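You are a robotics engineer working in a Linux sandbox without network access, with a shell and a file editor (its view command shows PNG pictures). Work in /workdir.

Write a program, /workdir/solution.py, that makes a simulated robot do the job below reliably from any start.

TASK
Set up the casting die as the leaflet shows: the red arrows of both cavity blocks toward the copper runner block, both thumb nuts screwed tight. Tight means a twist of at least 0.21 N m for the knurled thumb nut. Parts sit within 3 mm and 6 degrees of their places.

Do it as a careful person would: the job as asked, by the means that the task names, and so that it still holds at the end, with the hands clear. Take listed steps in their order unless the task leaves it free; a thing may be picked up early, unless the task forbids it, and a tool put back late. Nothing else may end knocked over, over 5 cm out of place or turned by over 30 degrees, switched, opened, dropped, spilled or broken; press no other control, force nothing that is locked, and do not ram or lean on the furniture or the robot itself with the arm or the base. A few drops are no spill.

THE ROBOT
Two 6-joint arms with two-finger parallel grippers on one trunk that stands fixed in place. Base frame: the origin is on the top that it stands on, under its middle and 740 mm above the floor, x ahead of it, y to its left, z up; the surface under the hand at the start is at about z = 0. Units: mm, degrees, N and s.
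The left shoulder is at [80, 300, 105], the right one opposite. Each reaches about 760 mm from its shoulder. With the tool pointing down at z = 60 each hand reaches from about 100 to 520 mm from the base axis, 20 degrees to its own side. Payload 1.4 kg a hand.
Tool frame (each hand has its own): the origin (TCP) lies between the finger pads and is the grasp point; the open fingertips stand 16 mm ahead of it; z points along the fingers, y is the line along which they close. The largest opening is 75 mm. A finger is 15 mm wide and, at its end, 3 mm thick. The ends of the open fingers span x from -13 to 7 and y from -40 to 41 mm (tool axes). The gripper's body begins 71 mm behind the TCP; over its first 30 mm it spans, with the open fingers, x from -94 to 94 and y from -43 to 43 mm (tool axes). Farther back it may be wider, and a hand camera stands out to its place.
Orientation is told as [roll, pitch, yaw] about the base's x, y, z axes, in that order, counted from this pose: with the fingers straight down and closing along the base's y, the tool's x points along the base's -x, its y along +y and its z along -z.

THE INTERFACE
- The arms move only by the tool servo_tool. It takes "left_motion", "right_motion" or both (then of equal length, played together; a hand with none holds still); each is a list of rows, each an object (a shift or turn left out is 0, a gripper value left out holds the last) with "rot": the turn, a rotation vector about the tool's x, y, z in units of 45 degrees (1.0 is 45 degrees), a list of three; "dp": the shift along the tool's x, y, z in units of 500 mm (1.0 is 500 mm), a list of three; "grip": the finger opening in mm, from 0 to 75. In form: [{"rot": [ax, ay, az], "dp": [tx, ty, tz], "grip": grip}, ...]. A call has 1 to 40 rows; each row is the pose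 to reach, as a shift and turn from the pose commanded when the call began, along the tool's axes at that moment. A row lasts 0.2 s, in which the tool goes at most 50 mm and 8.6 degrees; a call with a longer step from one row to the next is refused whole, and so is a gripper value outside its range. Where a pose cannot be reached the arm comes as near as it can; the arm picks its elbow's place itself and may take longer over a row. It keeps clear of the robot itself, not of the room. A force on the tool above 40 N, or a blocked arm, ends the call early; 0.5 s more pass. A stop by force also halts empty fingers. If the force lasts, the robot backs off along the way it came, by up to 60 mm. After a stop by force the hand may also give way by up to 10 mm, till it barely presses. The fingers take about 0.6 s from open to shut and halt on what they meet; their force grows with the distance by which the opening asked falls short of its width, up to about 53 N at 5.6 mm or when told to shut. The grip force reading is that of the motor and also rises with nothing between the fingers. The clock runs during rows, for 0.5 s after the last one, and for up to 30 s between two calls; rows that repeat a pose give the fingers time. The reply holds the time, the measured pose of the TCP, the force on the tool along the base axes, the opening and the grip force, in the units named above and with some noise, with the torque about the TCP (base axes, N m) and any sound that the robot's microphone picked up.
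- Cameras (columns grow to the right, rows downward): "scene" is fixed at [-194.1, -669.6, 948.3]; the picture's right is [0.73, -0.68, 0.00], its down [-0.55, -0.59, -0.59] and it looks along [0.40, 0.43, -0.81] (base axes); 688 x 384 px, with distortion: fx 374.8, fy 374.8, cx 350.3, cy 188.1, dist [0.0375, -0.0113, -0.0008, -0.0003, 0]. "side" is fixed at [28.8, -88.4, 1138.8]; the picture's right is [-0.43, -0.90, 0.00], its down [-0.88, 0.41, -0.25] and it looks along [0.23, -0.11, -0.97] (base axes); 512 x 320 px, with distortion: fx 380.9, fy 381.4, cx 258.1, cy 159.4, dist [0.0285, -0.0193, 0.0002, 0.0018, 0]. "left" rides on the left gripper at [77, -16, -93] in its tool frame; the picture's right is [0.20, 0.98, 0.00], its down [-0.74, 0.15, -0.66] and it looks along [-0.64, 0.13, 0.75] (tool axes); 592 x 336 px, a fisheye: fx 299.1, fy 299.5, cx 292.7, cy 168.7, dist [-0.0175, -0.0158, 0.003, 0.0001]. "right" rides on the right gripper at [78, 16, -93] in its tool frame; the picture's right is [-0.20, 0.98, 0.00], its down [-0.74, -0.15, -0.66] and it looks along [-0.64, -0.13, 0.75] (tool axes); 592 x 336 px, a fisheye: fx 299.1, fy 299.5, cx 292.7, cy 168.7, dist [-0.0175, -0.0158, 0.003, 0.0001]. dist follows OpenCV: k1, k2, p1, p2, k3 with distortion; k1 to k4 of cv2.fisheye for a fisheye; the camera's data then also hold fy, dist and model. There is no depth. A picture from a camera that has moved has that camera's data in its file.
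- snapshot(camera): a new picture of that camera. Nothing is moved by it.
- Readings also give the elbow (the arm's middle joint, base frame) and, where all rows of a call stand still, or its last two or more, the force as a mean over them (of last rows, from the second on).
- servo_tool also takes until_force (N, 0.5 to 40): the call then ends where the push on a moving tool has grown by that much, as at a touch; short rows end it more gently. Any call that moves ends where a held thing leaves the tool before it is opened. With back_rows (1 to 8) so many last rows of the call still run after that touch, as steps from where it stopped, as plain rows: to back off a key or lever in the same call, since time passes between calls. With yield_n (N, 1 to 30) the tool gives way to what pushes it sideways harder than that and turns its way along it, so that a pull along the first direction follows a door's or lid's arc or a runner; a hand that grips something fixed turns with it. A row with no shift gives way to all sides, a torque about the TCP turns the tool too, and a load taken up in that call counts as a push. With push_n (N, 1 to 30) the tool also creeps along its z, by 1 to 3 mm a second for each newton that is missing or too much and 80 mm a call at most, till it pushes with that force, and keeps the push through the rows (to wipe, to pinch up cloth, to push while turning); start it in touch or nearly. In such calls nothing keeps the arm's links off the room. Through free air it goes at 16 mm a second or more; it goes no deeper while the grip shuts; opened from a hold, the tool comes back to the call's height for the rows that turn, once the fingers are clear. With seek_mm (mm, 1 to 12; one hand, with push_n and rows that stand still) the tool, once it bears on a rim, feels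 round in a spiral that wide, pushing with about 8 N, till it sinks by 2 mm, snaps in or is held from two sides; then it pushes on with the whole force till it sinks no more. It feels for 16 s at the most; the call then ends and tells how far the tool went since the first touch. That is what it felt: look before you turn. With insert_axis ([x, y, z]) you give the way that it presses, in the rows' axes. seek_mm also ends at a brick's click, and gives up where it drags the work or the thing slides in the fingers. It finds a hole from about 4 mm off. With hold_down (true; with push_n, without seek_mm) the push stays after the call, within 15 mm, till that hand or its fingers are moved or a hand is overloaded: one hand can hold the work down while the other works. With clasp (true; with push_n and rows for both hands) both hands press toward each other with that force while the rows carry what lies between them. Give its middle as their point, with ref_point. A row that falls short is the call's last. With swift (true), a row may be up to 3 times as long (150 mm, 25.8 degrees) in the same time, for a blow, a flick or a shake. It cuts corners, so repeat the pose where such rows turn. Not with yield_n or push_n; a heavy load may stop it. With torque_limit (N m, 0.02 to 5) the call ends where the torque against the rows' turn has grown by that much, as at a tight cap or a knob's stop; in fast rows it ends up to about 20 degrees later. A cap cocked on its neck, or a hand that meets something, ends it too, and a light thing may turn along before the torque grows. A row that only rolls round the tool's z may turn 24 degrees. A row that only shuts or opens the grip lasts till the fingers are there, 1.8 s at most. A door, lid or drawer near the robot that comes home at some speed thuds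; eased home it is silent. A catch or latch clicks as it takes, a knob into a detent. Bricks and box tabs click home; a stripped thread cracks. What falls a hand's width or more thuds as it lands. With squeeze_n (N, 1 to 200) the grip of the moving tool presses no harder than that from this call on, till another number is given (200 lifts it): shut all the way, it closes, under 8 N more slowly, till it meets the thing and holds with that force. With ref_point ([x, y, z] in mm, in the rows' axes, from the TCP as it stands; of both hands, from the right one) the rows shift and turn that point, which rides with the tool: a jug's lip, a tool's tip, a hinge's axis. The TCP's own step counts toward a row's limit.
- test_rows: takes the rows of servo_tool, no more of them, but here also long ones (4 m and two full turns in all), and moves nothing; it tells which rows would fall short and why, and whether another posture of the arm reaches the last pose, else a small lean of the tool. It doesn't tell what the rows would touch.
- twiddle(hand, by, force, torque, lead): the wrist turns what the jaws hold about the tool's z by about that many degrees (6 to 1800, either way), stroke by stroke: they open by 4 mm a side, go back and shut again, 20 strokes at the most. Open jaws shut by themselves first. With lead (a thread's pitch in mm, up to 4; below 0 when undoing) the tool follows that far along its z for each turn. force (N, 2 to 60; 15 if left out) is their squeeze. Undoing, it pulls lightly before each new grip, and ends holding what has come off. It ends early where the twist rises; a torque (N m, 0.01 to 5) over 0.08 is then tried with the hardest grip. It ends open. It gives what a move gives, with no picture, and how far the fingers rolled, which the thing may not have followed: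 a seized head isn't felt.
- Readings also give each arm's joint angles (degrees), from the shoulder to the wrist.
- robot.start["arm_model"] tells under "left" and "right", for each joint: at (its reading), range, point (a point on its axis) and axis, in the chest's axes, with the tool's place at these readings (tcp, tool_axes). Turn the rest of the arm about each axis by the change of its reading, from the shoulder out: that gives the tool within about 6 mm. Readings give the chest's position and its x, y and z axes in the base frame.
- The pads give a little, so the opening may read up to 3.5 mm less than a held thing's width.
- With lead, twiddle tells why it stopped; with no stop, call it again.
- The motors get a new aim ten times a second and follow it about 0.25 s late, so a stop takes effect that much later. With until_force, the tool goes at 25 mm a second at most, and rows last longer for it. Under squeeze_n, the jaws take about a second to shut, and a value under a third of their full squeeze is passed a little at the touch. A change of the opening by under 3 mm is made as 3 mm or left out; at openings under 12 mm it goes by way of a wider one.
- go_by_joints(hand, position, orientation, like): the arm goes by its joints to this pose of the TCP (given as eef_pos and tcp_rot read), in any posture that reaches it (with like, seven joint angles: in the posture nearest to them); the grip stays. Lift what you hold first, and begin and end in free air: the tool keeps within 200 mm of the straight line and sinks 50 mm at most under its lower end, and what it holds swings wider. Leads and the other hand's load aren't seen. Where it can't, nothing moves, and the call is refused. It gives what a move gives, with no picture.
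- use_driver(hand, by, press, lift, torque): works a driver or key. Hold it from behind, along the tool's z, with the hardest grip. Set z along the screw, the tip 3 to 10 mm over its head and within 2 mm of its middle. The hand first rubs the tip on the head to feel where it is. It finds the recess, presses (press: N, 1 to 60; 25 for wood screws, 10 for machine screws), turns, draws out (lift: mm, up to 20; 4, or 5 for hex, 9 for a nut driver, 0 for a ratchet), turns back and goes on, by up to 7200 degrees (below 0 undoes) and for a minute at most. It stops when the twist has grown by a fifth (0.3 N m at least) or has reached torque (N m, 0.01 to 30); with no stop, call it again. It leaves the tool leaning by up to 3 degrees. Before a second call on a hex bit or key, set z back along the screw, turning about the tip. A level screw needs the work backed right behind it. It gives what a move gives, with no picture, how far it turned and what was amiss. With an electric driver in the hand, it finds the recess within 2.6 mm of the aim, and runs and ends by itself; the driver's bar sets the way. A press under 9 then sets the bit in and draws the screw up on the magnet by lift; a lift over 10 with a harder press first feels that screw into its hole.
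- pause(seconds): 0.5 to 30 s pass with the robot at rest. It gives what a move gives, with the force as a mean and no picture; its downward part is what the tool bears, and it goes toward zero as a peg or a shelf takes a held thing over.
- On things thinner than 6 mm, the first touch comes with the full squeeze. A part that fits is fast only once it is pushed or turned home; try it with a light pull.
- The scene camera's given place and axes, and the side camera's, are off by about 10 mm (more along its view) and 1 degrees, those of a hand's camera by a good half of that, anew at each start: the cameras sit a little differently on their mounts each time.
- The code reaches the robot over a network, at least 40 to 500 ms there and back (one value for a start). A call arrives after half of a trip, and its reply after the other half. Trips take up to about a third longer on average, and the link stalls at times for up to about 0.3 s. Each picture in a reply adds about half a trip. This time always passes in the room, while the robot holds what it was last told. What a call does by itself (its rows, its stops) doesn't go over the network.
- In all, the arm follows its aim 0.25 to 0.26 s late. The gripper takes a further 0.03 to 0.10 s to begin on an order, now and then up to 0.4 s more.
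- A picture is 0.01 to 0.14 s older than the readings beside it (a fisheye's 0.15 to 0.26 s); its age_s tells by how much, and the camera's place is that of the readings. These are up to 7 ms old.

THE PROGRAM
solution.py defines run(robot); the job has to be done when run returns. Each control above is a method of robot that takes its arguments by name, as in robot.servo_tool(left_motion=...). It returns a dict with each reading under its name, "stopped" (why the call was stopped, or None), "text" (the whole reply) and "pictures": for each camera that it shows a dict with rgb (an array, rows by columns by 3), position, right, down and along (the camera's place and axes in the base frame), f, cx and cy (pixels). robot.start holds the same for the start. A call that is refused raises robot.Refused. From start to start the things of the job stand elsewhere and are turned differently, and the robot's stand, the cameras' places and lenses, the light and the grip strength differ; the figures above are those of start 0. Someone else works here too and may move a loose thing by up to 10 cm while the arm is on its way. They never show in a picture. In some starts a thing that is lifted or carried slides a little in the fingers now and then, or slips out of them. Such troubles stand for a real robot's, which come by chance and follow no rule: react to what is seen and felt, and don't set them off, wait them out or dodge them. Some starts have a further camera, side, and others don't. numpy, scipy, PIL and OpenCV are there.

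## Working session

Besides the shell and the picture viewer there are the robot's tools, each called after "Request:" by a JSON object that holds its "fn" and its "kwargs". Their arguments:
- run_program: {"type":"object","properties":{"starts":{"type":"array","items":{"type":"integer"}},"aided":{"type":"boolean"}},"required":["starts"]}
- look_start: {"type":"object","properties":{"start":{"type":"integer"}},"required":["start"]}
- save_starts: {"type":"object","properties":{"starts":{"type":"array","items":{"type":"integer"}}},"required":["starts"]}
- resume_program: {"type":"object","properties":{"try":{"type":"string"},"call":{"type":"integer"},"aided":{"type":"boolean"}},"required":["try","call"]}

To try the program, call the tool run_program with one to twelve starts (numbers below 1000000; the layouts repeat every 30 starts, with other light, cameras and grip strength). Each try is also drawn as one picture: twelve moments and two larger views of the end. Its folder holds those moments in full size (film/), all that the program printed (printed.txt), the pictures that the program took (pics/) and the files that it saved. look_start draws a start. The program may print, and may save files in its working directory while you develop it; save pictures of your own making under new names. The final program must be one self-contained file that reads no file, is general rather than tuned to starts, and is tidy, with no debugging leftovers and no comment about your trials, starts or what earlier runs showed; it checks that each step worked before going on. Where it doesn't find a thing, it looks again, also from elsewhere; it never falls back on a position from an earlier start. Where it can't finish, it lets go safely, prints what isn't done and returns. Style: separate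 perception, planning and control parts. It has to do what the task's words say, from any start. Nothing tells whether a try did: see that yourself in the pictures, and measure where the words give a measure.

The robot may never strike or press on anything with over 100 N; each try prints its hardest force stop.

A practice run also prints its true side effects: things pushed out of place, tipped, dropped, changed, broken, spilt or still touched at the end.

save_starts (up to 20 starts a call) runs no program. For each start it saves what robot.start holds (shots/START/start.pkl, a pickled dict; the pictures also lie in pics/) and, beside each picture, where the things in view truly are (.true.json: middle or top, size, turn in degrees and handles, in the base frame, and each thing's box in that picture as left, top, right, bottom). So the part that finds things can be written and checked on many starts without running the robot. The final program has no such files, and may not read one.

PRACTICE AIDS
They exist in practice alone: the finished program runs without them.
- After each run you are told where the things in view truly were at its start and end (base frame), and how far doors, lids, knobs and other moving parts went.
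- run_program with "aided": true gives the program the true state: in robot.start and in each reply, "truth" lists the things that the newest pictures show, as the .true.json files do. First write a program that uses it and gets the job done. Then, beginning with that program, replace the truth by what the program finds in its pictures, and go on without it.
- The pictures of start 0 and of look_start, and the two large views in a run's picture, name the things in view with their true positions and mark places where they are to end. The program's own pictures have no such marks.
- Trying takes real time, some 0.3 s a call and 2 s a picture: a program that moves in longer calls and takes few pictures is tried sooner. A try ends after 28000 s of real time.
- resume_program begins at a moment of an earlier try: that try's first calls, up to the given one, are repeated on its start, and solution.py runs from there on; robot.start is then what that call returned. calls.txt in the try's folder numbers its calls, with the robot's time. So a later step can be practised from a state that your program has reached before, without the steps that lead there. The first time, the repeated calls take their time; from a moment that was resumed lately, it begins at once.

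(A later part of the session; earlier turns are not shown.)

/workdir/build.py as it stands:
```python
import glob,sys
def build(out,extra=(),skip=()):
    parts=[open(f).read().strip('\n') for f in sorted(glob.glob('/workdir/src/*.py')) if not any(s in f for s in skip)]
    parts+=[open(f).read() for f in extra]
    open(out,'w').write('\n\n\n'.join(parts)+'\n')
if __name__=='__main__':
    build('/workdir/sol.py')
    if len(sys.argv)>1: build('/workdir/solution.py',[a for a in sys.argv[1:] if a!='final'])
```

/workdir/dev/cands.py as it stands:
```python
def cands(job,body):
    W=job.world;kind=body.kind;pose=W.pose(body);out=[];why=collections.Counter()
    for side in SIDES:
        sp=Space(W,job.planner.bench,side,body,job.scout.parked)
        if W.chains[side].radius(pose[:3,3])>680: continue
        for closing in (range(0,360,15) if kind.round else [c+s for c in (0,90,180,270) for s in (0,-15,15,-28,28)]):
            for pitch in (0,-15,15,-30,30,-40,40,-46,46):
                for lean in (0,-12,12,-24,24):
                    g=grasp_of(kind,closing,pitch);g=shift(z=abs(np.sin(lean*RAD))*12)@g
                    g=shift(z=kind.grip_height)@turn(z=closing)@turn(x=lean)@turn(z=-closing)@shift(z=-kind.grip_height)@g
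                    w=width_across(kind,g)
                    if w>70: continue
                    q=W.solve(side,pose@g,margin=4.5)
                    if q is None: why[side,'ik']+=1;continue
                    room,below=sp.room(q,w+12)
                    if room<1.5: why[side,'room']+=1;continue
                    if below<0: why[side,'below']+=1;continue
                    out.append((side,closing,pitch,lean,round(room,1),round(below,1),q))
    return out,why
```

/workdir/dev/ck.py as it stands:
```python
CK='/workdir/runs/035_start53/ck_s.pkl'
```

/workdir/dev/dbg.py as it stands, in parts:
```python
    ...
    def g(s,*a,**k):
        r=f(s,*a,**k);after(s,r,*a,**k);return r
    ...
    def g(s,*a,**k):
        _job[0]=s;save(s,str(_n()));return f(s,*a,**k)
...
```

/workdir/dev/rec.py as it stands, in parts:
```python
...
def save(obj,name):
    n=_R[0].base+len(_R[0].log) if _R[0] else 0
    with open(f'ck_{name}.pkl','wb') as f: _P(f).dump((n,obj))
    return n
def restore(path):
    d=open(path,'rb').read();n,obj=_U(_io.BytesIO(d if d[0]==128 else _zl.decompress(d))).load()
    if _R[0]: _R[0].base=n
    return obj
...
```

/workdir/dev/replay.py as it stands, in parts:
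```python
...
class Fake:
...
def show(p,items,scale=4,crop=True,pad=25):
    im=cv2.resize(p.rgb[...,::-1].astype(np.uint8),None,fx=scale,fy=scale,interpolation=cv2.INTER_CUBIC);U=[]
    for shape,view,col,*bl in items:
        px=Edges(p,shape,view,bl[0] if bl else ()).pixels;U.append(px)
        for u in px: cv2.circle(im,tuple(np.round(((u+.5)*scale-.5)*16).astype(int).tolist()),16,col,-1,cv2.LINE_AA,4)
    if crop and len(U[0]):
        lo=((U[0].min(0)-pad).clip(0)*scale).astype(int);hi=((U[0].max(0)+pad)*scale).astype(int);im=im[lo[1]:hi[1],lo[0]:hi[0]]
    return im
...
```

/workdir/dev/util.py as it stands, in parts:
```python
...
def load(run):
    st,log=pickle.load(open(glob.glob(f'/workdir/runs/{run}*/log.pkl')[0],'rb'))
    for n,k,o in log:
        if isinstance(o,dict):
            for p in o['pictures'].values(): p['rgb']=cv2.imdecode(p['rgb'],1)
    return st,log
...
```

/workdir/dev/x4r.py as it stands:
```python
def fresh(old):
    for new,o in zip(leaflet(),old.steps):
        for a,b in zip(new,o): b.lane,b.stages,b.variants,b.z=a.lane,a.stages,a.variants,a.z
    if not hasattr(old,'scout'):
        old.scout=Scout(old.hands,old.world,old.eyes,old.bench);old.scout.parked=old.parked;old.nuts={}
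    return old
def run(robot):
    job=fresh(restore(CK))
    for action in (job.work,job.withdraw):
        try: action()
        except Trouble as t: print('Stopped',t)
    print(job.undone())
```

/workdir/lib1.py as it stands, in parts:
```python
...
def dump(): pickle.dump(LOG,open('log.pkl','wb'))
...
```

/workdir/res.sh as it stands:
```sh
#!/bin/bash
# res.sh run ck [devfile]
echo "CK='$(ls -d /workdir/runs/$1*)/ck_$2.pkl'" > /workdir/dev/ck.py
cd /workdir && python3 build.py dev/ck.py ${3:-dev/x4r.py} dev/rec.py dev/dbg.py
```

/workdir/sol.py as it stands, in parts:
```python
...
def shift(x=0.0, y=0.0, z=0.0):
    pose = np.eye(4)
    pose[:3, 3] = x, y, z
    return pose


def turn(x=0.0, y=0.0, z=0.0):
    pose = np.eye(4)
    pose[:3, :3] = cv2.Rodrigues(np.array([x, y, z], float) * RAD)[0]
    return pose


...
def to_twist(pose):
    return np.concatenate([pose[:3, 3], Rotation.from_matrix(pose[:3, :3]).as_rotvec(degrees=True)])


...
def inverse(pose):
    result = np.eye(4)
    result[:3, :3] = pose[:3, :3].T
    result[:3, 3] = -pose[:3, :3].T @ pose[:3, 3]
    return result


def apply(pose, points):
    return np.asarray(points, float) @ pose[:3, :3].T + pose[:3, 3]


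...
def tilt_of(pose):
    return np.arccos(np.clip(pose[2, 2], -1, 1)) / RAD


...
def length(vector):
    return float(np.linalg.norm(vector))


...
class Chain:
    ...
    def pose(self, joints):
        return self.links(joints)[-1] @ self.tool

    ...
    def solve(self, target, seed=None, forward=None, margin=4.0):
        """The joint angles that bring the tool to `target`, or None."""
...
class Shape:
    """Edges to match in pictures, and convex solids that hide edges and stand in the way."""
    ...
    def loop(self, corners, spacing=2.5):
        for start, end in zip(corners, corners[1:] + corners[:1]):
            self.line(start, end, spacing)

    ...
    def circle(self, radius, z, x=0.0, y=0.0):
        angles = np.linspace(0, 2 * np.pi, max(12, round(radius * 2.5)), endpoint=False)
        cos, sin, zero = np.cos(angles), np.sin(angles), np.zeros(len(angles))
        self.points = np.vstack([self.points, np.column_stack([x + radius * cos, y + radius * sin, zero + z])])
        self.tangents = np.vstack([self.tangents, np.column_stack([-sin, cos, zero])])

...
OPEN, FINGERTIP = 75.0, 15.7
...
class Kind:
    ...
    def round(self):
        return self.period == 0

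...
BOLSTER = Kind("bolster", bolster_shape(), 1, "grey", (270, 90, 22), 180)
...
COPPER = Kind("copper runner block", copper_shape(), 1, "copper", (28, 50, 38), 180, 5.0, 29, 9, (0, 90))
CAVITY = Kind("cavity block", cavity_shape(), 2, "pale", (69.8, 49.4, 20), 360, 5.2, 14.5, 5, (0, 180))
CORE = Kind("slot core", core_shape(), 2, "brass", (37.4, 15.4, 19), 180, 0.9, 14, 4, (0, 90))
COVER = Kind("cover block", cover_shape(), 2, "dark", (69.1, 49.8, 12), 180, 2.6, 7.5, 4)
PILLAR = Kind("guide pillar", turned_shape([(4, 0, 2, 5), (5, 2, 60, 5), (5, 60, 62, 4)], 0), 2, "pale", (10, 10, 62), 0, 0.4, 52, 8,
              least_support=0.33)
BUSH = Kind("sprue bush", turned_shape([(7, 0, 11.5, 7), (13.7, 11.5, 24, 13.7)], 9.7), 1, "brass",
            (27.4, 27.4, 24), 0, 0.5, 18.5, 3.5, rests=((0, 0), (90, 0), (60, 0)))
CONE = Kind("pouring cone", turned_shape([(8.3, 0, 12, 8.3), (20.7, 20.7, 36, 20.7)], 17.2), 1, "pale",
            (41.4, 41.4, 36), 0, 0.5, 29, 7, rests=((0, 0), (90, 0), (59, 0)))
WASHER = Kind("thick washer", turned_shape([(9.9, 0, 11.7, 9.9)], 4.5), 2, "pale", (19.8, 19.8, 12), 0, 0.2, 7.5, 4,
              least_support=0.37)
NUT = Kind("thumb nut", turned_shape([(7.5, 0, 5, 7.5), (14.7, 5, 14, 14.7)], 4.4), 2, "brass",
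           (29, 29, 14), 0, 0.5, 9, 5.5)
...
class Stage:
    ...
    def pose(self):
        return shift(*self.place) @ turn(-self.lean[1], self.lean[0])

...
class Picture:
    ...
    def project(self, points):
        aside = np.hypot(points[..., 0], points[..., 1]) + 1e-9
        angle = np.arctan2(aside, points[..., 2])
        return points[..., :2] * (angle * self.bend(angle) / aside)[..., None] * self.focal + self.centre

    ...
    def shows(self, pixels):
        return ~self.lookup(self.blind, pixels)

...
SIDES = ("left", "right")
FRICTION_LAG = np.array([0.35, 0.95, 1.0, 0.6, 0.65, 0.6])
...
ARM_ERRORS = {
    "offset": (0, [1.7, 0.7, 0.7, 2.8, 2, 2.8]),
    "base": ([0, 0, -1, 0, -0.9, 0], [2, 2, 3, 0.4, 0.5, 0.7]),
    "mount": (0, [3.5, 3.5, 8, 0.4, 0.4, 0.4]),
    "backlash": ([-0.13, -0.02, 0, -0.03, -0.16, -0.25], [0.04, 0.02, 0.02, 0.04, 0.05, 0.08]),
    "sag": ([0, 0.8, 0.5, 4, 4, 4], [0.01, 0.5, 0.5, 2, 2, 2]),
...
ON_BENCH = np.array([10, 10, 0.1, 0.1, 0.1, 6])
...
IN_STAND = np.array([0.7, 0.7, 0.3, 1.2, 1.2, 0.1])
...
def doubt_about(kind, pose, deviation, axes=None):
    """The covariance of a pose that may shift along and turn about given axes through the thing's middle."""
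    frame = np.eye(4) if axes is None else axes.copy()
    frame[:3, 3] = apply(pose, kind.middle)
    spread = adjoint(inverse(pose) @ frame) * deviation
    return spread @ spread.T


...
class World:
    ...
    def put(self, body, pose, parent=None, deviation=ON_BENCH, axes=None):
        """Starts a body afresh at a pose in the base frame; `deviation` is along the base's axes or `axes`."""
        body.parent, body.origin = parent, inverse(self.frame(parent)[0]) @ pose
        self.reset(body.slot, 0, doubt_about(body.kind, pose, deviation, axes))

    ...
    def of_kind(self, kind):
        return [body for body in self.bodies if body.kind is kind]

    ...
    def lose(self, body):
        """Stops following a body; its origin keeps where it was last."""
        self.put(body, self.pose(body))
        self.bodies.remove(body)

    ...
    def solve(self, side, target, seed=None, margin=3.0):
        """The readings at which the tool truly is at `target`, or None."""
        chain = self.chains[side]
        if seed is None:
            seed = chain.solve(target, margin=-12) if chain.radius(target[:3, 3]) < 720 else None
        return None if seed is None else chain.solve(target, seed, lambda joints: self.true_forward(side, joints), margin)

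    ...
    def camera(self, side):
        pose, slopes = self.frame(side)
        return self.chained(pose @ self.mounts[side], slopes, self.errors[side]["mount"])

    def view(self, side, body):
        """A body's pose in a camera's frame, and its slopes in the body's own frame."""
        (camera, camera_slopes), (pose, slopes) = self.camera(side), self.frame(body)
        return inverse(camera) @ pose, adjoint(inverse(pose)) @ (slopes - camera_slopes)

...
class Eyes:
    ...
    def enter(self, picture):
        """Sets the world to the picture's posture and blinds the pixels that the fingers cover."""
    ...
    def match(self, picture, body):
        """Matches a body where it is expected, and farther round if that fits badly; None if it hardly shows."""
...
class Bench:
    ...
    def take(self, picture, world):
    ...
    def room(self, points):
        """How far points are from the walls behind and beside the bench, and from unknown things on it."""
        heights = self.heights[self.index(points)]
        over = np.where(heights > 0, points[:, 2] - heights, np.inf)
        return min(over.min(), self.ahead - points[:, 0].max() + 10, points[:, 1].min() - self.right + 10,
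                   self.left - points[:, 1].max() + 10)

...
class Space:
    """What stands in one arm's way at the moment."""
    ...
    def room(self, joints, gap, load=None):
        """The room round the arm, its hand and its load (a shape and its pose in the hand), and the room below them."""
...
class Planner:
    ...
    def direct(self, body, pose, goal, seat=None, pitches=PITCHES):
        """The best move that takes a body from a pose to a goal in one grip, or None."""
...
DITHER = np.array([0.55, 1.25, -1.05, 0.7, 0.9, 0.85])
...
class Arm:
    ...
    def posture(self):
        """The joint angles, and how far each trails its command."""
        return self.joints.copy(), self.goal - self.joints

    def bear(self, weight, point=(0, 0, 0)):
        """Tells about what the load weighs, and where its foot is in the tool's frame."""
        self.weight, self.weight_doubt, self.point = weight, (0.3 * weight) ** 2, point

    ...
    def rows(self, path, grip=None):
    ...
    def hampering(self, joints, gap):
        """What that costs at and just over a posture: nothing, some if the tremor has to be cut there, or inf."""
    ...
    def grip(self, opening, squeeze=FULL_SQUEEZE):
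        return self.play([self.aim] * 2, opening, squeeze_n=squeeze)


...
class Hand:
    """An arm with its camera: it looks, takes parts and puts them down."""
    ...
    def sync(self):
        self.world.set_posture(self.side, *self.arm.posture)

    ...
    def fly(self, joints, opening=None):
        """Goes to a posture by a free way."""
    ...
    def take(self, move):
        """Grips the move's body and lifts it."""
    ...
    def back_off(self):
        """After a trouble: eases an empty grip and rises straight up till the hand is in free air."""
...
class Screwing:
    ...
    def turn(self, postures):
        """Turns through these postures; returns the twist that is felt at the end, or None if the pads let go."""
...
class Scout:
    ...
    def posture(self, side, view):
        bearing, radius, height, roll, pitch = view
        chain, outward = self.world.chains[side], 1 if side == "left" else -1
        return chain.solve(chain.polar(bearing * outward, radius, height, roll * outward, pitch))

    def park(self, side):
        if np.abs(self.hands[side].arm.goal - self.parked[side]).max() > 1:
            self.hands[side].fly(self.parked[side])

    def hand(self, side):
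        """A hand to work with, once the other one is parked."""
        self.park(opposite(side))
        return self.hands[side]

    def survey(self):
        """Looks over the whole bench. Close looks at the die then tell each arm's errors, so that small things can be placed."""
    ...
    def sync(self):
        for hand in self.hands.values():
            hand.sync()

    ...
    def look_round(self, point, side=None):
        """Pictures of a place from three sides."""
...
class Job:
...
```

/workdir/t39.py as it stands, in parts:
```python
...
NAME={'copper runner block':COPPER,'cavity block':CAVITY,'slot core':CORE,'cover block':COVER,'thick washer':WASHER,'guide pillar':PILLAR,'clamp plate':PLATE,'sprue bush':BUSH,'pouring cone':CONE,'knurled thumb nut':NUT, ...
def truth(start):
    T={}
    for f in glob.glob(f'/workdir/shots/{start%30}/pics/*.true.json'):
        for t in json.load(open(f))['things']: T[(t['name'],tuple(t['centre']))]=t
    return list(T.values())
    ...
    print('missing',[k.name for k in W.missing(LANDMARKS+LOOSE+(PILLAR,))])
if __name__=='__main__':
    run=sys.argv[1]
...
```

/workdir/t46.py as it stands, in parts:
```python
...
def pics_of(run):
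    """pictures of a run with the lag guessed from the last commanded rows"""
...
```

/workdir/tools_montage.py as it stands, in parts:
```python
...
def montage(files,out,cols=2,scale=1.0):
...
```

```bash
cd /workdir && cat > dev/x9.py <<'E'
import collections,pickle
def run(robot):
    job=restore(CK);job.scout.sync();W=job.world;res=[]
    for s in SIDES: job.scout.park(s)
    for s in [(-3,224),(-68,-53),(-27,90),(-36,-364),(118,265)]:
        b=min(W.bodies,key=lambda b:length(W.pose(b)[:2,3]-s))
        if length(W.pose(b)[:2,3]-s)>6: continue
        out,why=cands(job,b)
        for o in out:
            arm=job.hands[o[0]].arm;q=o[6];ch=arm.chain;T=ch.pose(q)
            back=ch.solve(T@shift(z=-25),q,margin=-20);up=ch.solve(shift(z=25)@T,q,margin=-20)
            if back is None or up is None: continue
            short=[];texts=[]
            for i,x in enumerate([q,back,up,q+0.9*DITHER,q-0.9*DITHER]):
                text=robot.test_rows(**{f'{o[0]}_motion':arm.rows([x],40 if b.kind is not COVER else 65)})['text'];texts.append(text)
                if 'no clear' in text or ('short' in text and 'another posture' not in text):
                    short.append(i)
                    if i==0: break
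            res.append((b.kind.name,s,*o,short,texts[0]))
    pickle.dump(res,open('res.pkl','wb'))
E
cat dev/cands.py dev/x9.py > dev/x9b.py; ./res.sh 034_start40 s dev/x9b.py
```

```text
(no output)
```

Request:
{"fn": "resume_program", "kwargs": {"try": "034_start40", "call": 81}}

```text
start 40: the program ran to its end; ended at 498 s after 584 calls; force stops 0; side effects: none; picture: runs/039_start40/film.png
truly, at the start (base frame, mm): copper runner block middle [296.0, 239.0, 19.0], turned 153.0 degrees; cavity block middle [145.0, 23.0, 10.0], turned 178.0 degrees; slot core middle [1.0, 225.0, 10.0], turned -59.0 degrees; cover block middle [349.0, 131.0, 6.0], turned 3.0 degrees; thick washer middle [215.0, 11.0, 6.0], turned -87.0 degrees; cavity block middle [369.0, -429.0, 10.0], turned 135.0 degrees; slot core middle [384.0, -300.0, 10.0], turned 82.0 degrees; cover block middle [8.0, -112.0, 6.0], turned 19.0 degrees; thick washer middle [28.0, -499.0, 6.0], turned 48.0 degrees; guide pillar middle [157.0, -630.0, 35.0], turned -76.0 degrees; guide pillar middle [206.0, -619.0, 35.0], turned -76.0 degrees; clamp plate middle [326.0, -88.0, 6.0], turned -90.0 degrees; sprue bush middle [258.0, -649.0, 12.0], turned 149.0 degrees; pouring cone middle [250.0, -441.0, 18.0], turned 82.0 degrees; knurled thumb nut middle [-63.0, -52.0, 7.0], turned 5.0 degrees; knurled thumb nut middle [310.0, -522.0, 7.0], turned -173.0 degrees
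truly, at the end (base frame, mm): copper runner block middle [296.0, 239.0, 19.0], turned 153.0 degrees; cavity block middle [145.0, 23.0, 10.0], turned 178.0 degrees; slot core middle [1.0, 225.0, 10.0], turned -59.0 degrees; cover block middle [349.0, 131.0, 6.0], turned 3.0 degrees; thick washer middle [215.0, 11.0, 6.0], turned -87.0 degrees; cavity block middle [369.0, -429.0, 10.0], turned 135.0 degrees; slot core middle [384.0, -300.0, 10.0], turned 82.0 degrees; cover block middle [8.0, -112.0, 6.0], turned 19.0 degrees; thick washer middle [28.0, -499.0, 6.0], turned 48.0 degrees; guide pillar middle [157.0, -630.0, 35.0], turned -76.0 degrees; guide pillar middle [206.0, -619.0, 35.0], turned -76.0 degrees; clamp plate middle [326.0, -88.0, 6.0], turned -90.0 degrees; sprue bush middle [258.0, -649.0, 12.0], turned 149.0 degrees; pouring cone middle [250.0, -441.0, 18.0], turned 82.0 degrees; knurled thumb nut middle [-63.0, -52.0, 7.0], turned 5.0 degrees; knurled thumb nut middle [310.0, -522.0, 7.0], turned -173.0 degrees
cpu 8 calls 665
```

```bash
cd /workdir && ./res.sh 035_start53 s dev/x9b.py
```

```text
(no output)
```

Request:
{"fn": "resume_program", "kwargs": {"try": "035_start53", "call": 80}}

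```text
start 53: the program ran to its end; ended at 315 s after 797 calls; force stops 0; side effects: none; picture: runs/040_start53/film.png
truly, at the start (base frame, mm): copper runner block middle [355.0, 391.0, 19.0], turned 2.0 degrees; cavity block middle [209.0, 206.0, 10.0], turned -115.0 degrees; slot core middle [-18.0, 93.0, 10.0], turned 107.0 degrees; cover block middle [339.0, 273.0, 6.0], turned 64.0 degrees; thick washer middle [129.0, 265.0, 6.0], turned 17.0 degrees; cavity block middle [121.0, -60.0, 10.0], turned 146.0 degrees; slot core middle [367.0, -239.0, 10.0], turned 136.0 degrees; cover block middle [-34.0, -363.0, 6.0], turned 97.0 degrees; thick washer middle [524.0, -247.0, 6.0], turned 25.0 degrees; guide pillar middle [250.0, -428.0, 35.0], turned -94.0 degrees; guide pillar middle [300.0, -431.0, 35.0], turned -94.0 degrees; clamp plate middle [366.0, -3.0, 6.0], turned -102.0 degrees; sprue bush middle [146.0, -224.0, 12.0], turned 11.0 degrees; pouring cone middle [345.0, -332.0, 18.0], turned -85.0 degrees; knurled thumb nut middle [157.0, 73.0, 7.0], turned -91.0 degrees; knurled thumb nut middle [90.0, -143.0, 7.0], turned 160.0 degrees
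truly, at the end (base frame, mm): copper runner block middle [355.0, 391.0, 19.0], turned 2.0 degrees; cavity block middle [209.0, 206.0, 10.0], turned -115.0 degrees; slot core middle [-18.0, 93.0, 10.0], turned 107.0 degrees; cover block middle [339.0, 273.0, 6.0], turned 64.0 degrees; thick washer middle [129.0, 265.0, 6.0], turned 17.0 degrees; cavity block middle [121.0, -60.0, 10.0], turned 146.0 degrees; slot core middle [367.0, -239.0, 10.0], turned 136.0 degrees; cover block middle [-34.0, -363.0, 6.0], turned 97.0 degrees; thick washer middle [524.0, -247.0, 6.0], turned 25.0 degrees; guide pillar middle [250.0, -428.0, 35.0], turned -94.0 degrees; guide pillar middle [300.0, -431.0, 35.0], turned -94.0 degrees; clamp plate middle [366.0, -3.0, 6.0], turned -102.0 degrees; sprue bush middle [146.0, -224.0, 12.0], turned 11.0 degrees; pouring cone middle [345.0, -332.0, 18.0], turned -85.0 degrees; knurled thumb nut middle [90.0, -143.0, 7.0], turned 160.0 degrees; wooden pin stand middle [335.0, -434.0, 11.0], turned -94.0 degrees
cpu 10 calls 877
```

```bash
cd /workdir && cat > t50.py <<'E'
import pickle,glob,numpy as np,collections,re
np.set_printoptions(precision=0,suppress=True)
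for f in sorted(glob.glob('runs/039*/res.pkl')+glob.glob('runs/040*/res.pkl')):
    R=pickle.load(open(f,'rb'))
    for key in dict.fromkeys((r[0],r[1]) for r in R):
        A=[r for r in R if (r[0],r[1])==key];ok=[r for r in A if 0 not in r[-2]]
        print(key,len(A),len(ok),sum(not r[-2] for r in ok),collections.Counter(re.sub(r'[-\d.]+','#',w)[21:50] for r in A if 0 in r[-2] for w in re.findall(r'\((.*?)\)',r[-1])).most_common(3))
        ok.sort(key=lambda r:(len(r[-2])+abs(r[5])/12-r[6]/10))
        for r in ok[:8]: print('   ',*r[2:-1],'another' in r[-1])
E
python3 t50.py
```

```text
('slot core', (-3, 224)) 175 33 23 [("meet the robot's body; short ", 133), (' end (# is at the shoulder', 9)]
    left 90 46 0 9.3 3.9 [142.  23. 127.  75.  95.  -4.] [] True
    left 75 46 0 8.8 3.9 [151.  22. 129.  73.  99.  -8.] [] True
    left 90 40 0 8.3 8.2 [142.  17. 129.  72.  94.  -5.] [] True
    left 62 40 -12 17.7 4.7 [154.  16. 131.  73.  96. -24.] [] True
    left 62 30 -12 17.6 7.2 [150.   6. 134.  70.  94. -28.] [] True
    left 75 40 -12 11.5 4.7 [145.  17. 129.  73.  93. -21.] [] True
    left 75 30 -12 11.3 7.2 [142.   7. 133.  71.  91. -23.] [] True
    left 62 15 -12 9.4 5.6 [143.  -9. 140.  66.  88. -35.] [] True
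('thumb nut', (-68, -53)) 67 52 46 [("meet the robot's body; short ", 15)]
    right 45 -46 0 20.3 0.4 [139.   6. 127.  48. 137.  99.] [] True
    right 225 40 0 18.6 2.0 [150.  17. 128.  45. 130. -68.] [] True
    right 210 40 0 18.5 2.0 [147.  25. 116.  58. 126. -53.] [] True
    right 45 -40 0 18.2 0.5 [135.   4. 127.  46. 131.  93.] [] True
    right 30 -40 0 18.1 0.5 [135.  12. 119.  59. 129. 112.] [] True
    right 225 30 0 14.4 4.2 [145.  10. 128.  45. 121. -75.] [] True
    right 60 -46 0 14.3 0.4 [138.  -3. 137.  31. 135.  77.] [] True
    right 210 30 0 13.2 4.2 [143.  18. 118.  55. 118. -60.] [] True
('slot core', (-27, 90)) 204 133 125 [("meet the robot's body; short ", 43), (' end (# is at the shoulder', 28)]
    left 0 30 0 25.0 10.7 [ 145.  -22.  155.   33.  119. -112.] [] True
    left 0 40 0 25.0 8.1 [ 153.  -17.  159.   26.  130. -104.] [] True
    left 0 46 0 25.0 3.9 [ 157.  -12.  161.   21.  136. -100.] [] True
    left 180 -40 0 25.0 6.7 [130. -25. 150.  26. 123.  49.] [] True
    left 180 -46 0 25.0 6.4 [135. -26. 154.  23. 130.  52.] [] True
    left 195 -46 0 24.1 6.4 [138. -15. 145.  36. 135.  74.] [] True
    left 15 46 0 22.5 3.9 [156.   2. 149.  35. 136. -79.] [] True
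    left 15 30 0 22.3 10.7 [147. -10. 147.  39. 120. -93.] [] True
('cover block', (-36, -364)) 10 2 2 [("meet the robot's body; short ", 8)]
    right 165 30 0 12.1 4.1 [-121.    7.  134.   66.  101.  -20.] [] True
    right 165 40 0 6.8 1.6 [-119.   19.  129.   70.  103.  -16.] [] True
('thick washer', (118, 265)) 29 3 0 [("meet the robot's body; short ", 21), (' end (# is at the shoulder', 3), ('meet the other arm; short by ', 2)]
    left 30 40 12 3.9 0.3 [ -4.  14. 138.  67.  83.  25.] [2] False
    left 30 30 24 6.6 1.2 [  7.   9. 138.  70.  90.  41.] [2] False
    right 0 0 24 6.6 0.6 [77. 49. 60. 46. 83. 79.] [2, 3] True
```

```bash
cd /workdir && cat > t51.py <<'E'
from t46 import *
run=sys.argv[1];s=np.array([float(sys.argv[2]),float(sys.argv[3])]);r,job=at(run,'s');W=job.world;E=job.scout.eyes;b=min(W.bodies,key=lambda b:length(W.pose(b)[:2,3]-s));ims=[]
for side in SIDES: print(W.mean[W.errors[side]['base']],W.chains[side].foot)
T=W.trunk
sh=Shape()
for x,y,_ in [c.foot for c in W.chains.values()]:
    sh.circle(36,6,x,y);sh.circle(36,60,x,y);sh.loop([(x-36,y-100,6),(x+36,y-100,6),(x+36,y+100,6),(x-36,y+100,6)])
sh.circle(60,0);sh.circle(60,60)
for p in pics_of(run):
    E.enter(p);v=W.view(p.side,b)[0];u=p.project(v[:3,3])
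    if v[2,3]>0 and length(v[:3,3])<420 and p.shows(u):
        im=show(p,[(b.kind.shape,v,(0,255,0)),(sh,inverse(W.camera(p.side)[0]),(0,0,255))],3,crop=False);x,y=(u*3).astype(int);im=np.pad(im,((250,250),(250,250),(0,0)))[y:y+500,x:x+500];ims.append(im)
montage(ims[:6],'v/g.png',3,1)
E
python3 t51.py 035_start53 118 265
```

```text
[-0.38  1.53  0.86  0.08 -0.77  0.04] [ 60. 300.   0.]
[ 0.58 -0.28 -1.29  0.05 -1.08  0.18] [  60. -300.    0.]
```

View /workdir/v/g.png

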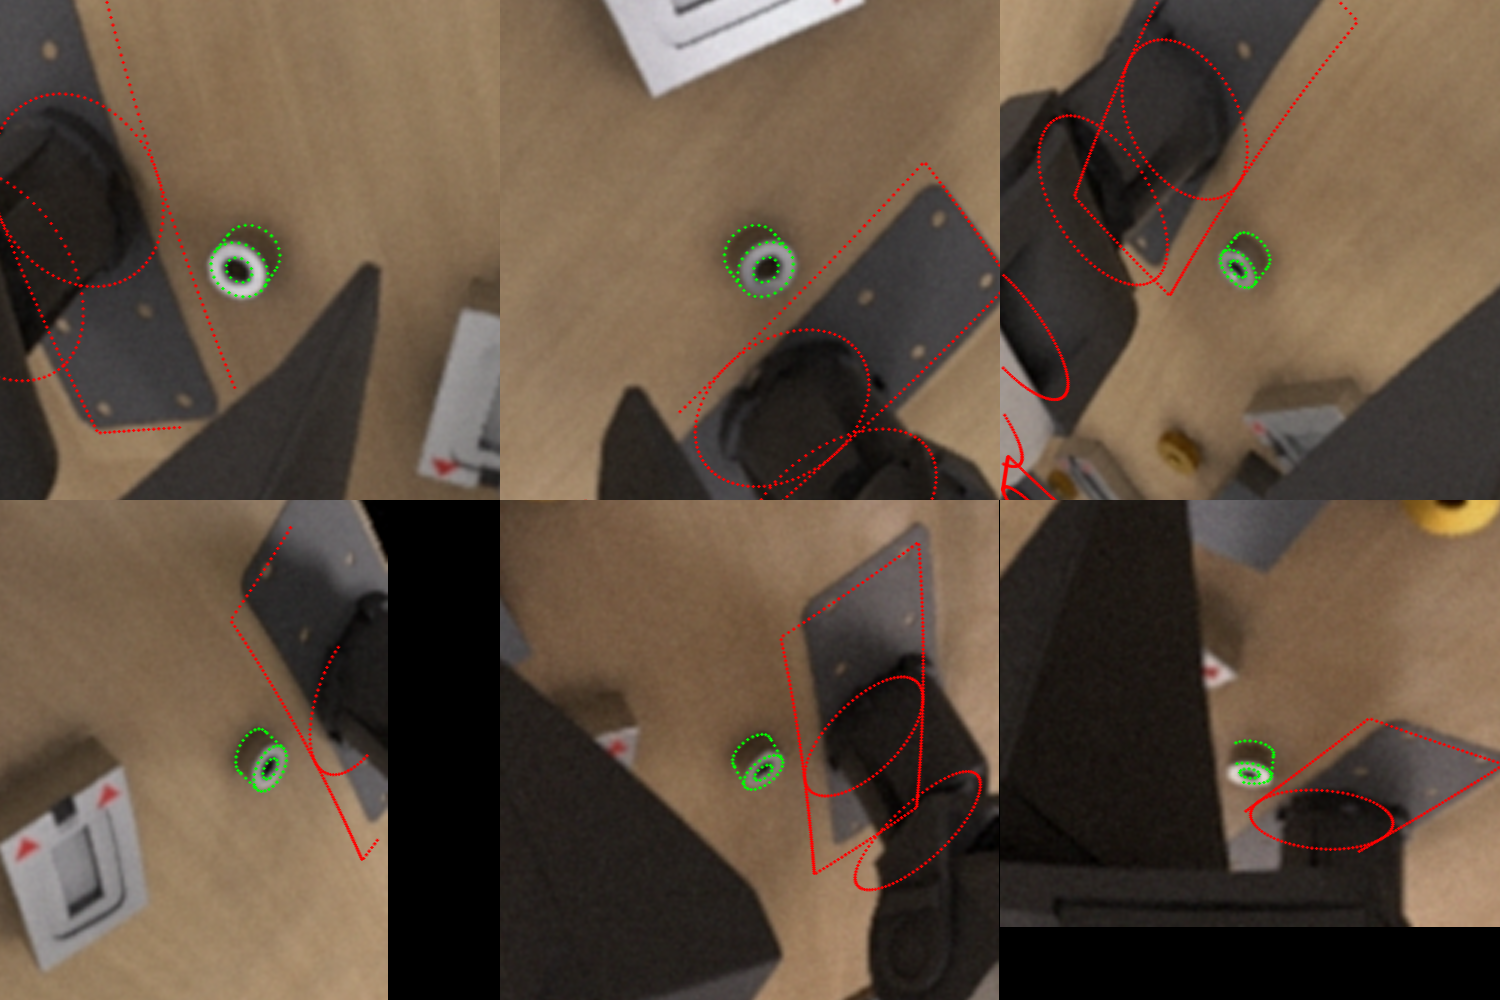

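```bash
cd /workdir && cat > t52.py <<'E'
from t39 import *
def survey_pics(run):
    r=Fake(run);job=Job(r);pics=[];f=Hand.picture
    def g(s): p=f(s);pics.append(p);return p
    Hand.picture=g
    try: job.scout.survey()
    except (End,AssertionError) as e: print('cut',repr(e))
    Hand.picture=f;return job,pics
def gauge(W,s):
    T=truth(s);A=[];B=[]
    for b in W.bodies:
        m=apply(W.pose(b),b.kind.middle);c=[t for t in T if NAME.get(t['name']) is b.kind]
        if c: t=min(c,key=lambda t:length(m-t['centre']));A.append(m);B.append(t['centre'])
    A=np.array(A);B=np.array(B);D=np.vstack([np.column_stack([np.ones(len(A)),0*A[:,0],-A[:,1]]),np.column_stack([0*A[:,0],np.ones(len(A)),A[:,0]])]);y=np.concatenate([(B-A)[:,0],(B-A)[:,1]]);w=np.ones(len(y))
    for _ in range(5): x=np.linalg.lstsq(D*w[:,None],y*w,rcond=None)[0];res=y-D@x;w=1/np.sqrt(1+(res/3)**2)
    return x*(1,1,57.3),np.sort(np.hypot(*res.reshape(2,-1)))[[len(A)//2,-2,-1]]
if __name__=='__main__':
  for run in sys.argv[1:]:
    s=int(run.split('start')[1]);job,pics=survey_pics(run);W=job.world;E=job.scout.eyes;print(run,len(pics),gauge(W,s))
    for side in SIDES: print(side,*[W.mean[W.errors[side][k]] for k in ('offset','base','mount','sag')])
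    M=[]
    for p in pics:
        E.enter(p);M.append([(b,m) for b in W.bodies for m in [E.match(p,b)] if m and m.support>b.kind.least_support])
    n=len(W.mean);prior=W.mean.copy();P=np.zeros((n,n))
    for side in SIDES:
        for k,(mu,sd) in ARM_ERRORS.items(): sl=W.errors[side][k];prior[sl]=mu;P[sl,sl]=np.diag(np.ones(6)*np.square(sd))
        sl=W.fingers[side].slot;prior[sl]=0;P[sl,sl]=np.eye(6)*.09
    for b in W.bodies: prior[b.slot]=0;P[b.slot,b.slot]=doubt_about(b.kind,W.pose(b),IN_STAND if b.kind is PILLAR else ON_BENCH*(9,9,1,1,1,9))
    for it in range(4):
        H=np.linalg.inv(P+1e-9*np.eye(n));g=H@(prior-W.mean);cost=(prior-W.mean)@g
        for p,ms in zip(pics,M):
            W.postures[p.side]=(p.posture[0],np.clip(p.posture[1]/FRICTION_LAG,-1,1));pl=W.errors[p.side]['play'];W.mean[pl]=0
            h=np.zeros((n,n));q=np.zeros(n);c=0
            for b,m in ms:
                v,J=W.view(p.side,b);e=to_twist(inverse(m.view)@v);h+=J.T@m.information@J;q+=J.T@(m.pull-m.information@e);c+=e@m.information@e-2*e@m.pull
            K=np.linalg.inv(h[pl,pl]+np.diag(1/np.square(ARM_ERRORS['play'][1])));c-=q[pl]@K@q[pl];q=q-h[:,pl]@K@q[pl];h=h-h[:,pl]@K@h[pl];h[pl]=0;h[:,pl]=0;q[pl]=0;H+=h;g+=q;cost+=c
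        for side in SIDES:
            ms=W.errors[side]['mount']
        W.mean+=np.linalg.solve(H,g);print(it,round(cost),gauge(W,s))
    for side in SIDES: print(side,*[W.mean[W.errors[side][k]] for k in ('offset','base','mount','sag')])
    C=np.linalg.inv(H);sl=W.of_kind(BOLSTER)[0].slot;print(np.sqrt(np.diag(C)[sl]))
E
time python3 t52.py 035_start53 034_start41
```

```text
035_start53 32 (array([ 7.19,  1.83, -0.88]), array([0.53, 1.26, 1.49]))
left [-0.87  0.24  0.5   1.76 -0.41  1.87] [-0.38  1.53  0.86  0.08 -0.77  0.04] [-3.48  2.79  0.64 -0.04 -0.23 -0.19] [0.   0.86 0.89 8.8  1.53 3.95]
right [ 1.07 -0.17  0.4  -0.15  0.98  0.04] [ 0.58 -0.28 -1.29  0.05 -1.08  0.18] [-1.42  0.11  3.13  0.12 -0.42  0.16] [0.   1.88 0.29 2.84 6.47 3.88]
0 253 (array([ 7.5 ,  2.19, -0.83]), array([0.5 , 0.85, 0.92]))
1 159 (array([ 7.5 ,  2.19, -0.83]), array([0.5 , 0.85, 0.92]))
2 159 (array([ 7.5 ,  2.19, -0.83]), array([0.5 , 0.85, 0.92]))
3 159 (array([ 7.5 ,  2.19, -0.83]), array([0.5 , 0.85, 0.92]))
left [-0.7   0.15  0.69  1.73 -0.33  1.96] [ 0.24  0.87 -2.06  0.02 -0.88  0.12] [-3.34  4.63 -1.61 -0.06 -0.23 -0.14] [0.   1.11 0.64 4.41 4.3  3.99]
right [ 1.02  0.08  0.3  -0.21  0.95  0.33] [-0.24 -0.88 -1.92  0.03 -1.13  0.17] [-2.07  0.7   2.46  0.09 -0.21 -0.1 ] [0.   1.42 0.49 3.37 4.23 3.99]
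[1.62 1.43 0.06 0.06 0.04 0.27]
034_start41 32 (array([15.38,  1.9 ,  0.53]), array([0.46, 0.61, 1.01]))
left [0.68 0.22 0.66 2.13 1.19 3.2 ] [ 1.07 -0.93 -0.42 -0.06 -0.85 -0.52] [-1.26  0.87 -1.55  0.37  0.02  0.12] [0.   0.71 0.55 6.69 3.75 4.01]
right [-0.38  0.23  0.59  3.36 -0.56 -3.41] [ 2.74 -0.27 -1.79 -0.12 -1.14 -0.55] [-0.62  4.87 -5.77  0.28 -0.07  0.02] [ 0.    0.76  2.7   6.69 10.75  3.89]
0 347 (array([17.62,  1.17,  0.67]), array([0.45, 0.75, 1.06]))
1 235 (array([17.63,  1.18,  0.67]), array([0.45, 0.75, 1.06]))
2 235 (array([17.63,  1.18,  0.67]), array([0.45, 0.75, 1.06]))
3 235 (array([17.63,  1.18,  0.67]), array([0.45, 0.75, 1.06]))
left [1.19 0.12 0.8  2.05 1.22 3.14] [-0.08 -0.42 -3.51 -0.11 -0.9  -0.21] [-1.35  3.08 -4.05  0.38  0.1   0.05] [0.   0.95 0.59 4.18 4.64 4.  ]
right [-0.82  0.05  0.67  3.79 -0.51 -3.21] [ 0.3   0.33 -5.26 -0.1  -1.16 -0.14] [-0.81  6.13 -6.82  0.21  0.   -0.05] [0.   1.26 1.19 4.9  4.87 3.99]
[1.71 1.44 0.06 0.06 0.03 0.27]
real	1m3.396s
user	1m59.272s
sys	0m0.312s
```

```bash
cd /workdir && cat > dev/x10.py <<'E'
import pickle
def run(robot):
    job=Job(robot);job.scout.survey();save(job,'s');W=job.world;rng=np.random.default_rng(int(abs(W.bodies[0].origin[1,3])*100));notes=[]
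    order=[b for k in (NUT,WASHER,CORE,BUSH,CONE,PILLAR,COPPER,CAVITY,COVER) for b in W.of_kind(k)[:1 if k in (CAVITY,COVER) else 2]]
    for b in order:
        try:
            pose=W.pose(b)
            if tilt_of(pose)>20 or pose[0,3]<120: continue
            m=job.planner.direct(b,pose,pose)
            if not m or m.cost>11 or job.scout.hand(m.side).arm.hampering(m.postures[0],m.opening): continue
            h=job.scout.hand(m.side);h.take(m)
            for _ in range(40):
                tool=shift(*rng.normal(0,12,2),rng.uniform(25,75))@W.pose(m.side)@turn(rng.uniform(-30,30),rng.uniform(-45,45));q=W.solve(m.side,tool,h.arm.goal)
                if q is not None and q[2]<115 and min(Space(W,job.planner.bench,m.side).room(q,OPEN,h.carried))>10: break
            else: q=h.arm.goal
            h.fly(q);h.load=None;h.arm.bear(0.);h.arm.grip(OPEN);h.sync();W.lose(b);robot.pause(seconds=1.5)
            pics=job.scout.look_round(b.origin[:3,3]);n=len(robot.log)
            save((job,b,[(p.side,p.posture,p.gap) for p in pics]),f'd{n}')
            W.bodies.append(b);W.put(b,pose)
        except Trouble as t:
            print(b.kind.name,t)
            for h in job.hands.values(): h.back_off()
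E
python3 build.py dev/x10.py dev/rec.py
```

```text
(no output)
```

Request:
{"fn": "run_program", "kwargs": {"starts": [61,65,71,73,79,81], "aided": true}}

```text
start 61: the program ran to its end; ended at 787 s after 393 calls; force stops 0; side effects: none; picture: runs/041_start61/film.png
truly, at the start (base frame, mm): copper runner block middle [484.0, 273.0, 19.0], turned 47.0 degrees; cavity block middle [136.0, 31.0, 10.0], turned 99.0 degrees; slot core middle [241.0, 356.0, 10.0], turned -88.0 degrees; cover block middle [133.0, -86.0, 6.0], turned -136.0 degrees; thick washer middle [289.0, 301.0, 6.0], turned 78.0 degrees; cavity block middle [274.0, -348.0, 10.0], turned -77.0 degrees; slot core middle [454.0, -184.0, 10.0], turned -73.0 degrees; cover block middle [152.0, -213.0, 6.0], turned 54.0 degrees; thick washer middle [378.0, -294.0, 6.0], turned -66.0 degrees; guide pillar middle [265.0, -440.0, 35.0], turned -114.0 degrees; guide pillar middle [311.0, -460.0, 35.0], turned -114.0 degrees; clamp plate middle [422.0, 65.0, 6.0], turned 81.0 degrees; sprue bush middle [367.0, -144.0, 12.0], turned 50.0 degrees; pouring cone middle [451.0, -330.0, 18.0], turned 121.0 degrees; knurled thumb nut middle [191.0, 121.0, 7.0], turned -100.0 degrees; knurled thumb nut middle [151.0, -487.0, 7.0], turned 11.0 degrees
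truly, at the end (base frame, mm): 
cpu 47 calls 393

start 65: the program ran to its end; ended at 729 s after 303 calls; force stops 0; side effects: none; picture: runs/041_start65/film.png
truly, at the start (base frame, mm): copper runner block middle [428.0, 117.0, 19.0], turned 116.0 degrees; cavity block middle [179.0, 68.0, 10.0], turned 162.0 degrees; slot core middle [159.0, -185.0, 10.0], turned 132.0 degrees; cover block middle [125.0, -95.0, 6.0], turned -10.0 degrees; thick washer middle [381.0, 4.0, 6.0], turned 153.0 degrees; cavity block middle [345.0, -487.0, 10.0], turned -38.0 degrees; slot core middle [430.0, -505.0, 10.0], turned 73.0 degrees; cover block middle [215.0, -773.0, 6.0], turned -61.0 degrees; thick washer middle [144.0, -387.0, 6.0], turned 106.0 degrees; guide pillar middle [245.0, -665.0, 35.0], turned -90.0 degrees; guide pillar middle [295.0, -665.0, 35.0], turned -90.0 degrees; clamp plate middle [413.0, -231.0, 6.0], turned -84.0 degrees; sprue bush middle [392.0, -739.0, 12.0], turned 68.0 degrees; pouring cone middle [143.0, -579.0, 18.0], turned -57.0 degrees; knurled thumb nut middle [251.0, -69.0, 7.0], turned -111.0 degrees; knurled thumb nut middle [124.0, -505.0, 7.0], turned -23.0 degrees
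truly, at the end (base frame, mm): copper runner block middle [476.0, 148.0, 14.0], turned 117.0 degrees; cavity block middle [220.0, 67.0, 10.0], turned 111.0 degrees; slot core middle [159.0, -185.0, 10.0], turned 132.0 degrees; cover block middle [125.0, -95.0, 6.0], turned -10.0 degrees; thick washer middle [348.0, 11.0, 6.0], turned -86.0 degrees; cavity block middle [345.0, -487.0, 10.0], turned -38.0 degrees; slot core middle [434.0, -507.0, 10.0], turned 55.0 degrees; cover block middle [234.0, -765.0, 6.0], turned -76.0 degrees; thick washer middle [147.0, -392.0, 6.0], turned 105.0 degrees; guide pillar middle [250.0, -579.0, 5.0], turned 168.0 degrees; guide pillar middle [208.0, -551.0, 5.0], turned -46.0 degrees; clamp plate middle [413.0, -231.0, 6.0], turned -84.0 degrees; sprue bush middle [392.0, -739.0, 12.0], turned 68.0 degrees; pouring cone middle [133.0, -572.0, 16.0], turned -130.0 degrees; knurled thumb nut middle [265.0, -8.0, 7.0], turned 107.0 degrees; knurled thumb nut middle [124.0, -505.0, 7.0], turned -23.0 degrees
slot core the slot core isn't where it was
sprue bush the sprue bush isn't where it was
cpu 50 calls 303

start 71: the program ran to its end; ended at 842 s after 362 calls; force stops 0; side effects: none; picture: runs/041_start71/film.png
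truly, at the start (base frame, mm): copper runner block middle [394.0, 216.0, 19.0], turned -165.0 degrees; cavity block middle [513.0, 321.0, 10.0], turned 63.0 degrees; slot core middle [213.0, 81.0, 10.0], turned 76.0 degrees; cover block middle [298.0, 317.0, 6.0], turned -167.0 degrees; thick washer middle [199.0, 268.0, 6.0], turned -87.0 degrees; cavity block middle [142.0, -114.0, 10.0], turned 67.0 degrees; slot core middle [410.0, -153.0, 10.0], turned 27.0 degrees; cover block middle [134.0, 30.0, 6.0], turned -8.0 degrees; thick washer middle [467.0, -192.0, 6.0], turned 60.0 degrees; guide pillar middle [257.0, -279.0, 35.0], turned -104.0 degrees; guide pillar middle [306.0, -291.0, 35.0], turned -104.0 degrees; clamp plate middle [415.0, 38.0, 6.0], turned -79.0 degrees; sprue bush middle [444.0, -438.0, 12.0], turned -47.0 degrees; pouring cone middle [176.0, -270.0, 18.0], turned 146.0 degrees; knurled thumb nut middle [386.0, 336.0, 7.0], turned 93.0 degrees; knurled thumb nut middle [295.0, -451.0, 7.0], turned -10.0 degrees
truly, at the end (base frame, mm): 
cpu 52 calls 362

start 73: the program ran to its end; ended at 830 s after 390 calls; force stops 0; side effects: none; picture: runs/041_start73/film.png
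truly, at the start (base frame, mm): copper runner block middle [282.0, 578.0, 19.0], turned 174.0 degrees; cavity block middle [118.0, 493.0, 10.0], turned -67.0 degrees; slot core middle [179.0, 183.0, 10.0], turned -86.0 degrees; cover block middle [418.0, 385.0, 6.0], turned -140.0 degrees; thick washer middle [181.0, 384.0, 6.0], turned 5.0 degrees; cavity block middle [162.0, -74.0, 10.0], turned 72.0 degrees; slot core middle [141.0, 85.0, 10.0], turned -89.0 degrees; cover block middle [252.0, -82.0, 6.0], turned 96.0 degrees; thick washer middle [382.0, 3.0, 6.0], turned -82.0 degrees; guide pillar middle [310.0, -246.0, 35.0], turned -70.0 degrees; guide pillar middle [357.0, -230.0, 35.0], turned -70.0 degrees; clamp plate middle [449.0, 158.0, 6.0], turned -96.0 degrees; sprue bush middle [284.0, -353.0, 12.0], turned -76.0 degrees; pouring cone middle [360.0, -343.0, 18.0], turned 127.0 degrees; knurled thumb nut middle [285.0, 327.0, 7.0], turned 172.0 degrees; knurled thumb nut middle [193.0, 55.0, 7.0], turned -146.0 degrees
truly, at the end (base frame, mm): 
cpu 48 calls 390

start 79: the program ran to its end; ended at 891 s after 362 calls; force stops 0; side effects: none; picture: runs/041_start79/film.png
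truly, at the start (base frame, mm): copper runner block middle [262.0, 216.0, 19.0], turned -66.0 degrees; cavity block middle [367.0, 236.0, 10.0], turned -103.0 degrees; slot core middle [135.0, 32.0, 10.0], turned -128.0 degrees; cover block middle [326.0, 347.0, 6.0], turned 65.0 degrees; thick washer middle [286.0, 277.0, 6.0], turned 149.0 degrees; cavity block middle [176.0, -473.0, 10.0], turned 164.0 degrees; slot core middle [144.0, -33.0, 10.0], turned 15.0 degrees; cover block middle [61.0, -102.0, 6.0], turned -36.0 degrees; thick washer middle [378.0, 54.0, 6.0], turned -122.0 degrees; guide pillar middle [286.0, -430.0, 35.0], turned -72.0 degrees; guide pillar middle [334.0, -414.0, 35.0], turned -72.0 degrees; clamp plate middle [438.0, 26.0, 6.0], turned -91.0 degrees; sprue bush middle [360.0, -172.0, 12.0], turned -150.0 degrees; pouring cone middle [482.0, -282.0, 18.0], turned 63.0 degrees; knurled thumb nut middle [407.0, 402.0, 7.0], turned -86.0 degrees; knurled thumb nut middle [245.0, -134.0, 7.0], turned -56.0 degrees
truly, at the end (base frame, mm): copper runner block middle [243.0, 250.0, 14.0], turned -131.0 degrees; cavity block middle [358.0, 250.0, 25.0], turned -37.0 degrees; slot core middle [151.0, -4.0, 8.0], turned 170.0 degrees; cover block middle [326.0, 347.0, 6.0], turned 65.0 degrees; thick washer middle [293.0, 265.0, 6.0], turned 149.0 degrees; cavity block middle [176.0, -473.0, 10.0], turned 164.0 degrees; slot core middle [154.0, -48.0, 8.0], turned 46.0 degrees; cover block middle [61.0, -102.0, 6.0], turned -36.0 degrees; thick washer middle [382.0, 45.0, 9.0], turned -85.0 degrees; guide pillar middle [330.0, -395.0, 27.0], turned -70.0 degrees; guide pillar middle [260.0, -519.0, 5.0], turned -147.0 degrees; clamp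 plate middle [439.0, 26.0, 6.0], turned -91.0 degrees; sprue bush middle [362.0, -172.0, 12.0], turned -164.0 degrees; pouring cone middle [460.0, -311.0, 18.0], turned -128.0 degrees; knurled thumb nut middle [430.0, 386.0, 7.0], turned -89.0 degrees; knurled thumb nut middle [310.0, -168.0, 7.0], turned 179.0 degrees
cpu 50 calls 362

start 81: the program ran to its end; ended at 799 s after 398 calls; force stops 0; side effects: none; picture: runs/041_start81/film.png
truly, at the start (base frame, mm): copper runner block middle [139.0, 113.0, 19.0], turned 27.0 degrees; cavity block middle [266.0, 282.0, 10.0], turned 72.0 degrees; slot core middle [496.0, 307.0, 10.0], turned 92.0 degrees; cover block middle [375.0, 311.0, 6.0], turned -7.0 degrees; thick washer middle [183.0, 426.0, 6.0], turned 121.0 degrees; cavity block middle [169.0, -67.0, 10.0], turned -78.0 degrees; slot core middle [507.0, -381.0, 10.0], turned 77.0 degrees; cover block middle [426.0, -493.0, 6.0], turned -144.0 degrees; thick washer middle [427.0, -250.0, 6.0], turned 114.0 degrees; guide pillar middle [239.0, -366.0, 35.0], turned -89.0 degrees; guide pillar middle [289.0, -365.0, 35.0], turned -89.0 degrees; clamp plate middle [422.0, 21.0, 6.0], turned 80.0 degrees; sprue bush middle [473.0, -461.0, 12.0], turned -160.0 degrees; pouring cone middle [170.0, -389.0, 18.0], turned -116.0 degrees; knurled thumb nut middle [155.0, 370.0, 7.0], turned 105.0 degrees; knurled thumb nut middle [390.0, -297.0, 7.0], turned 84.0 degrees
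truly, at the end (base frame, mm): 
cpu 49 calls 398
```

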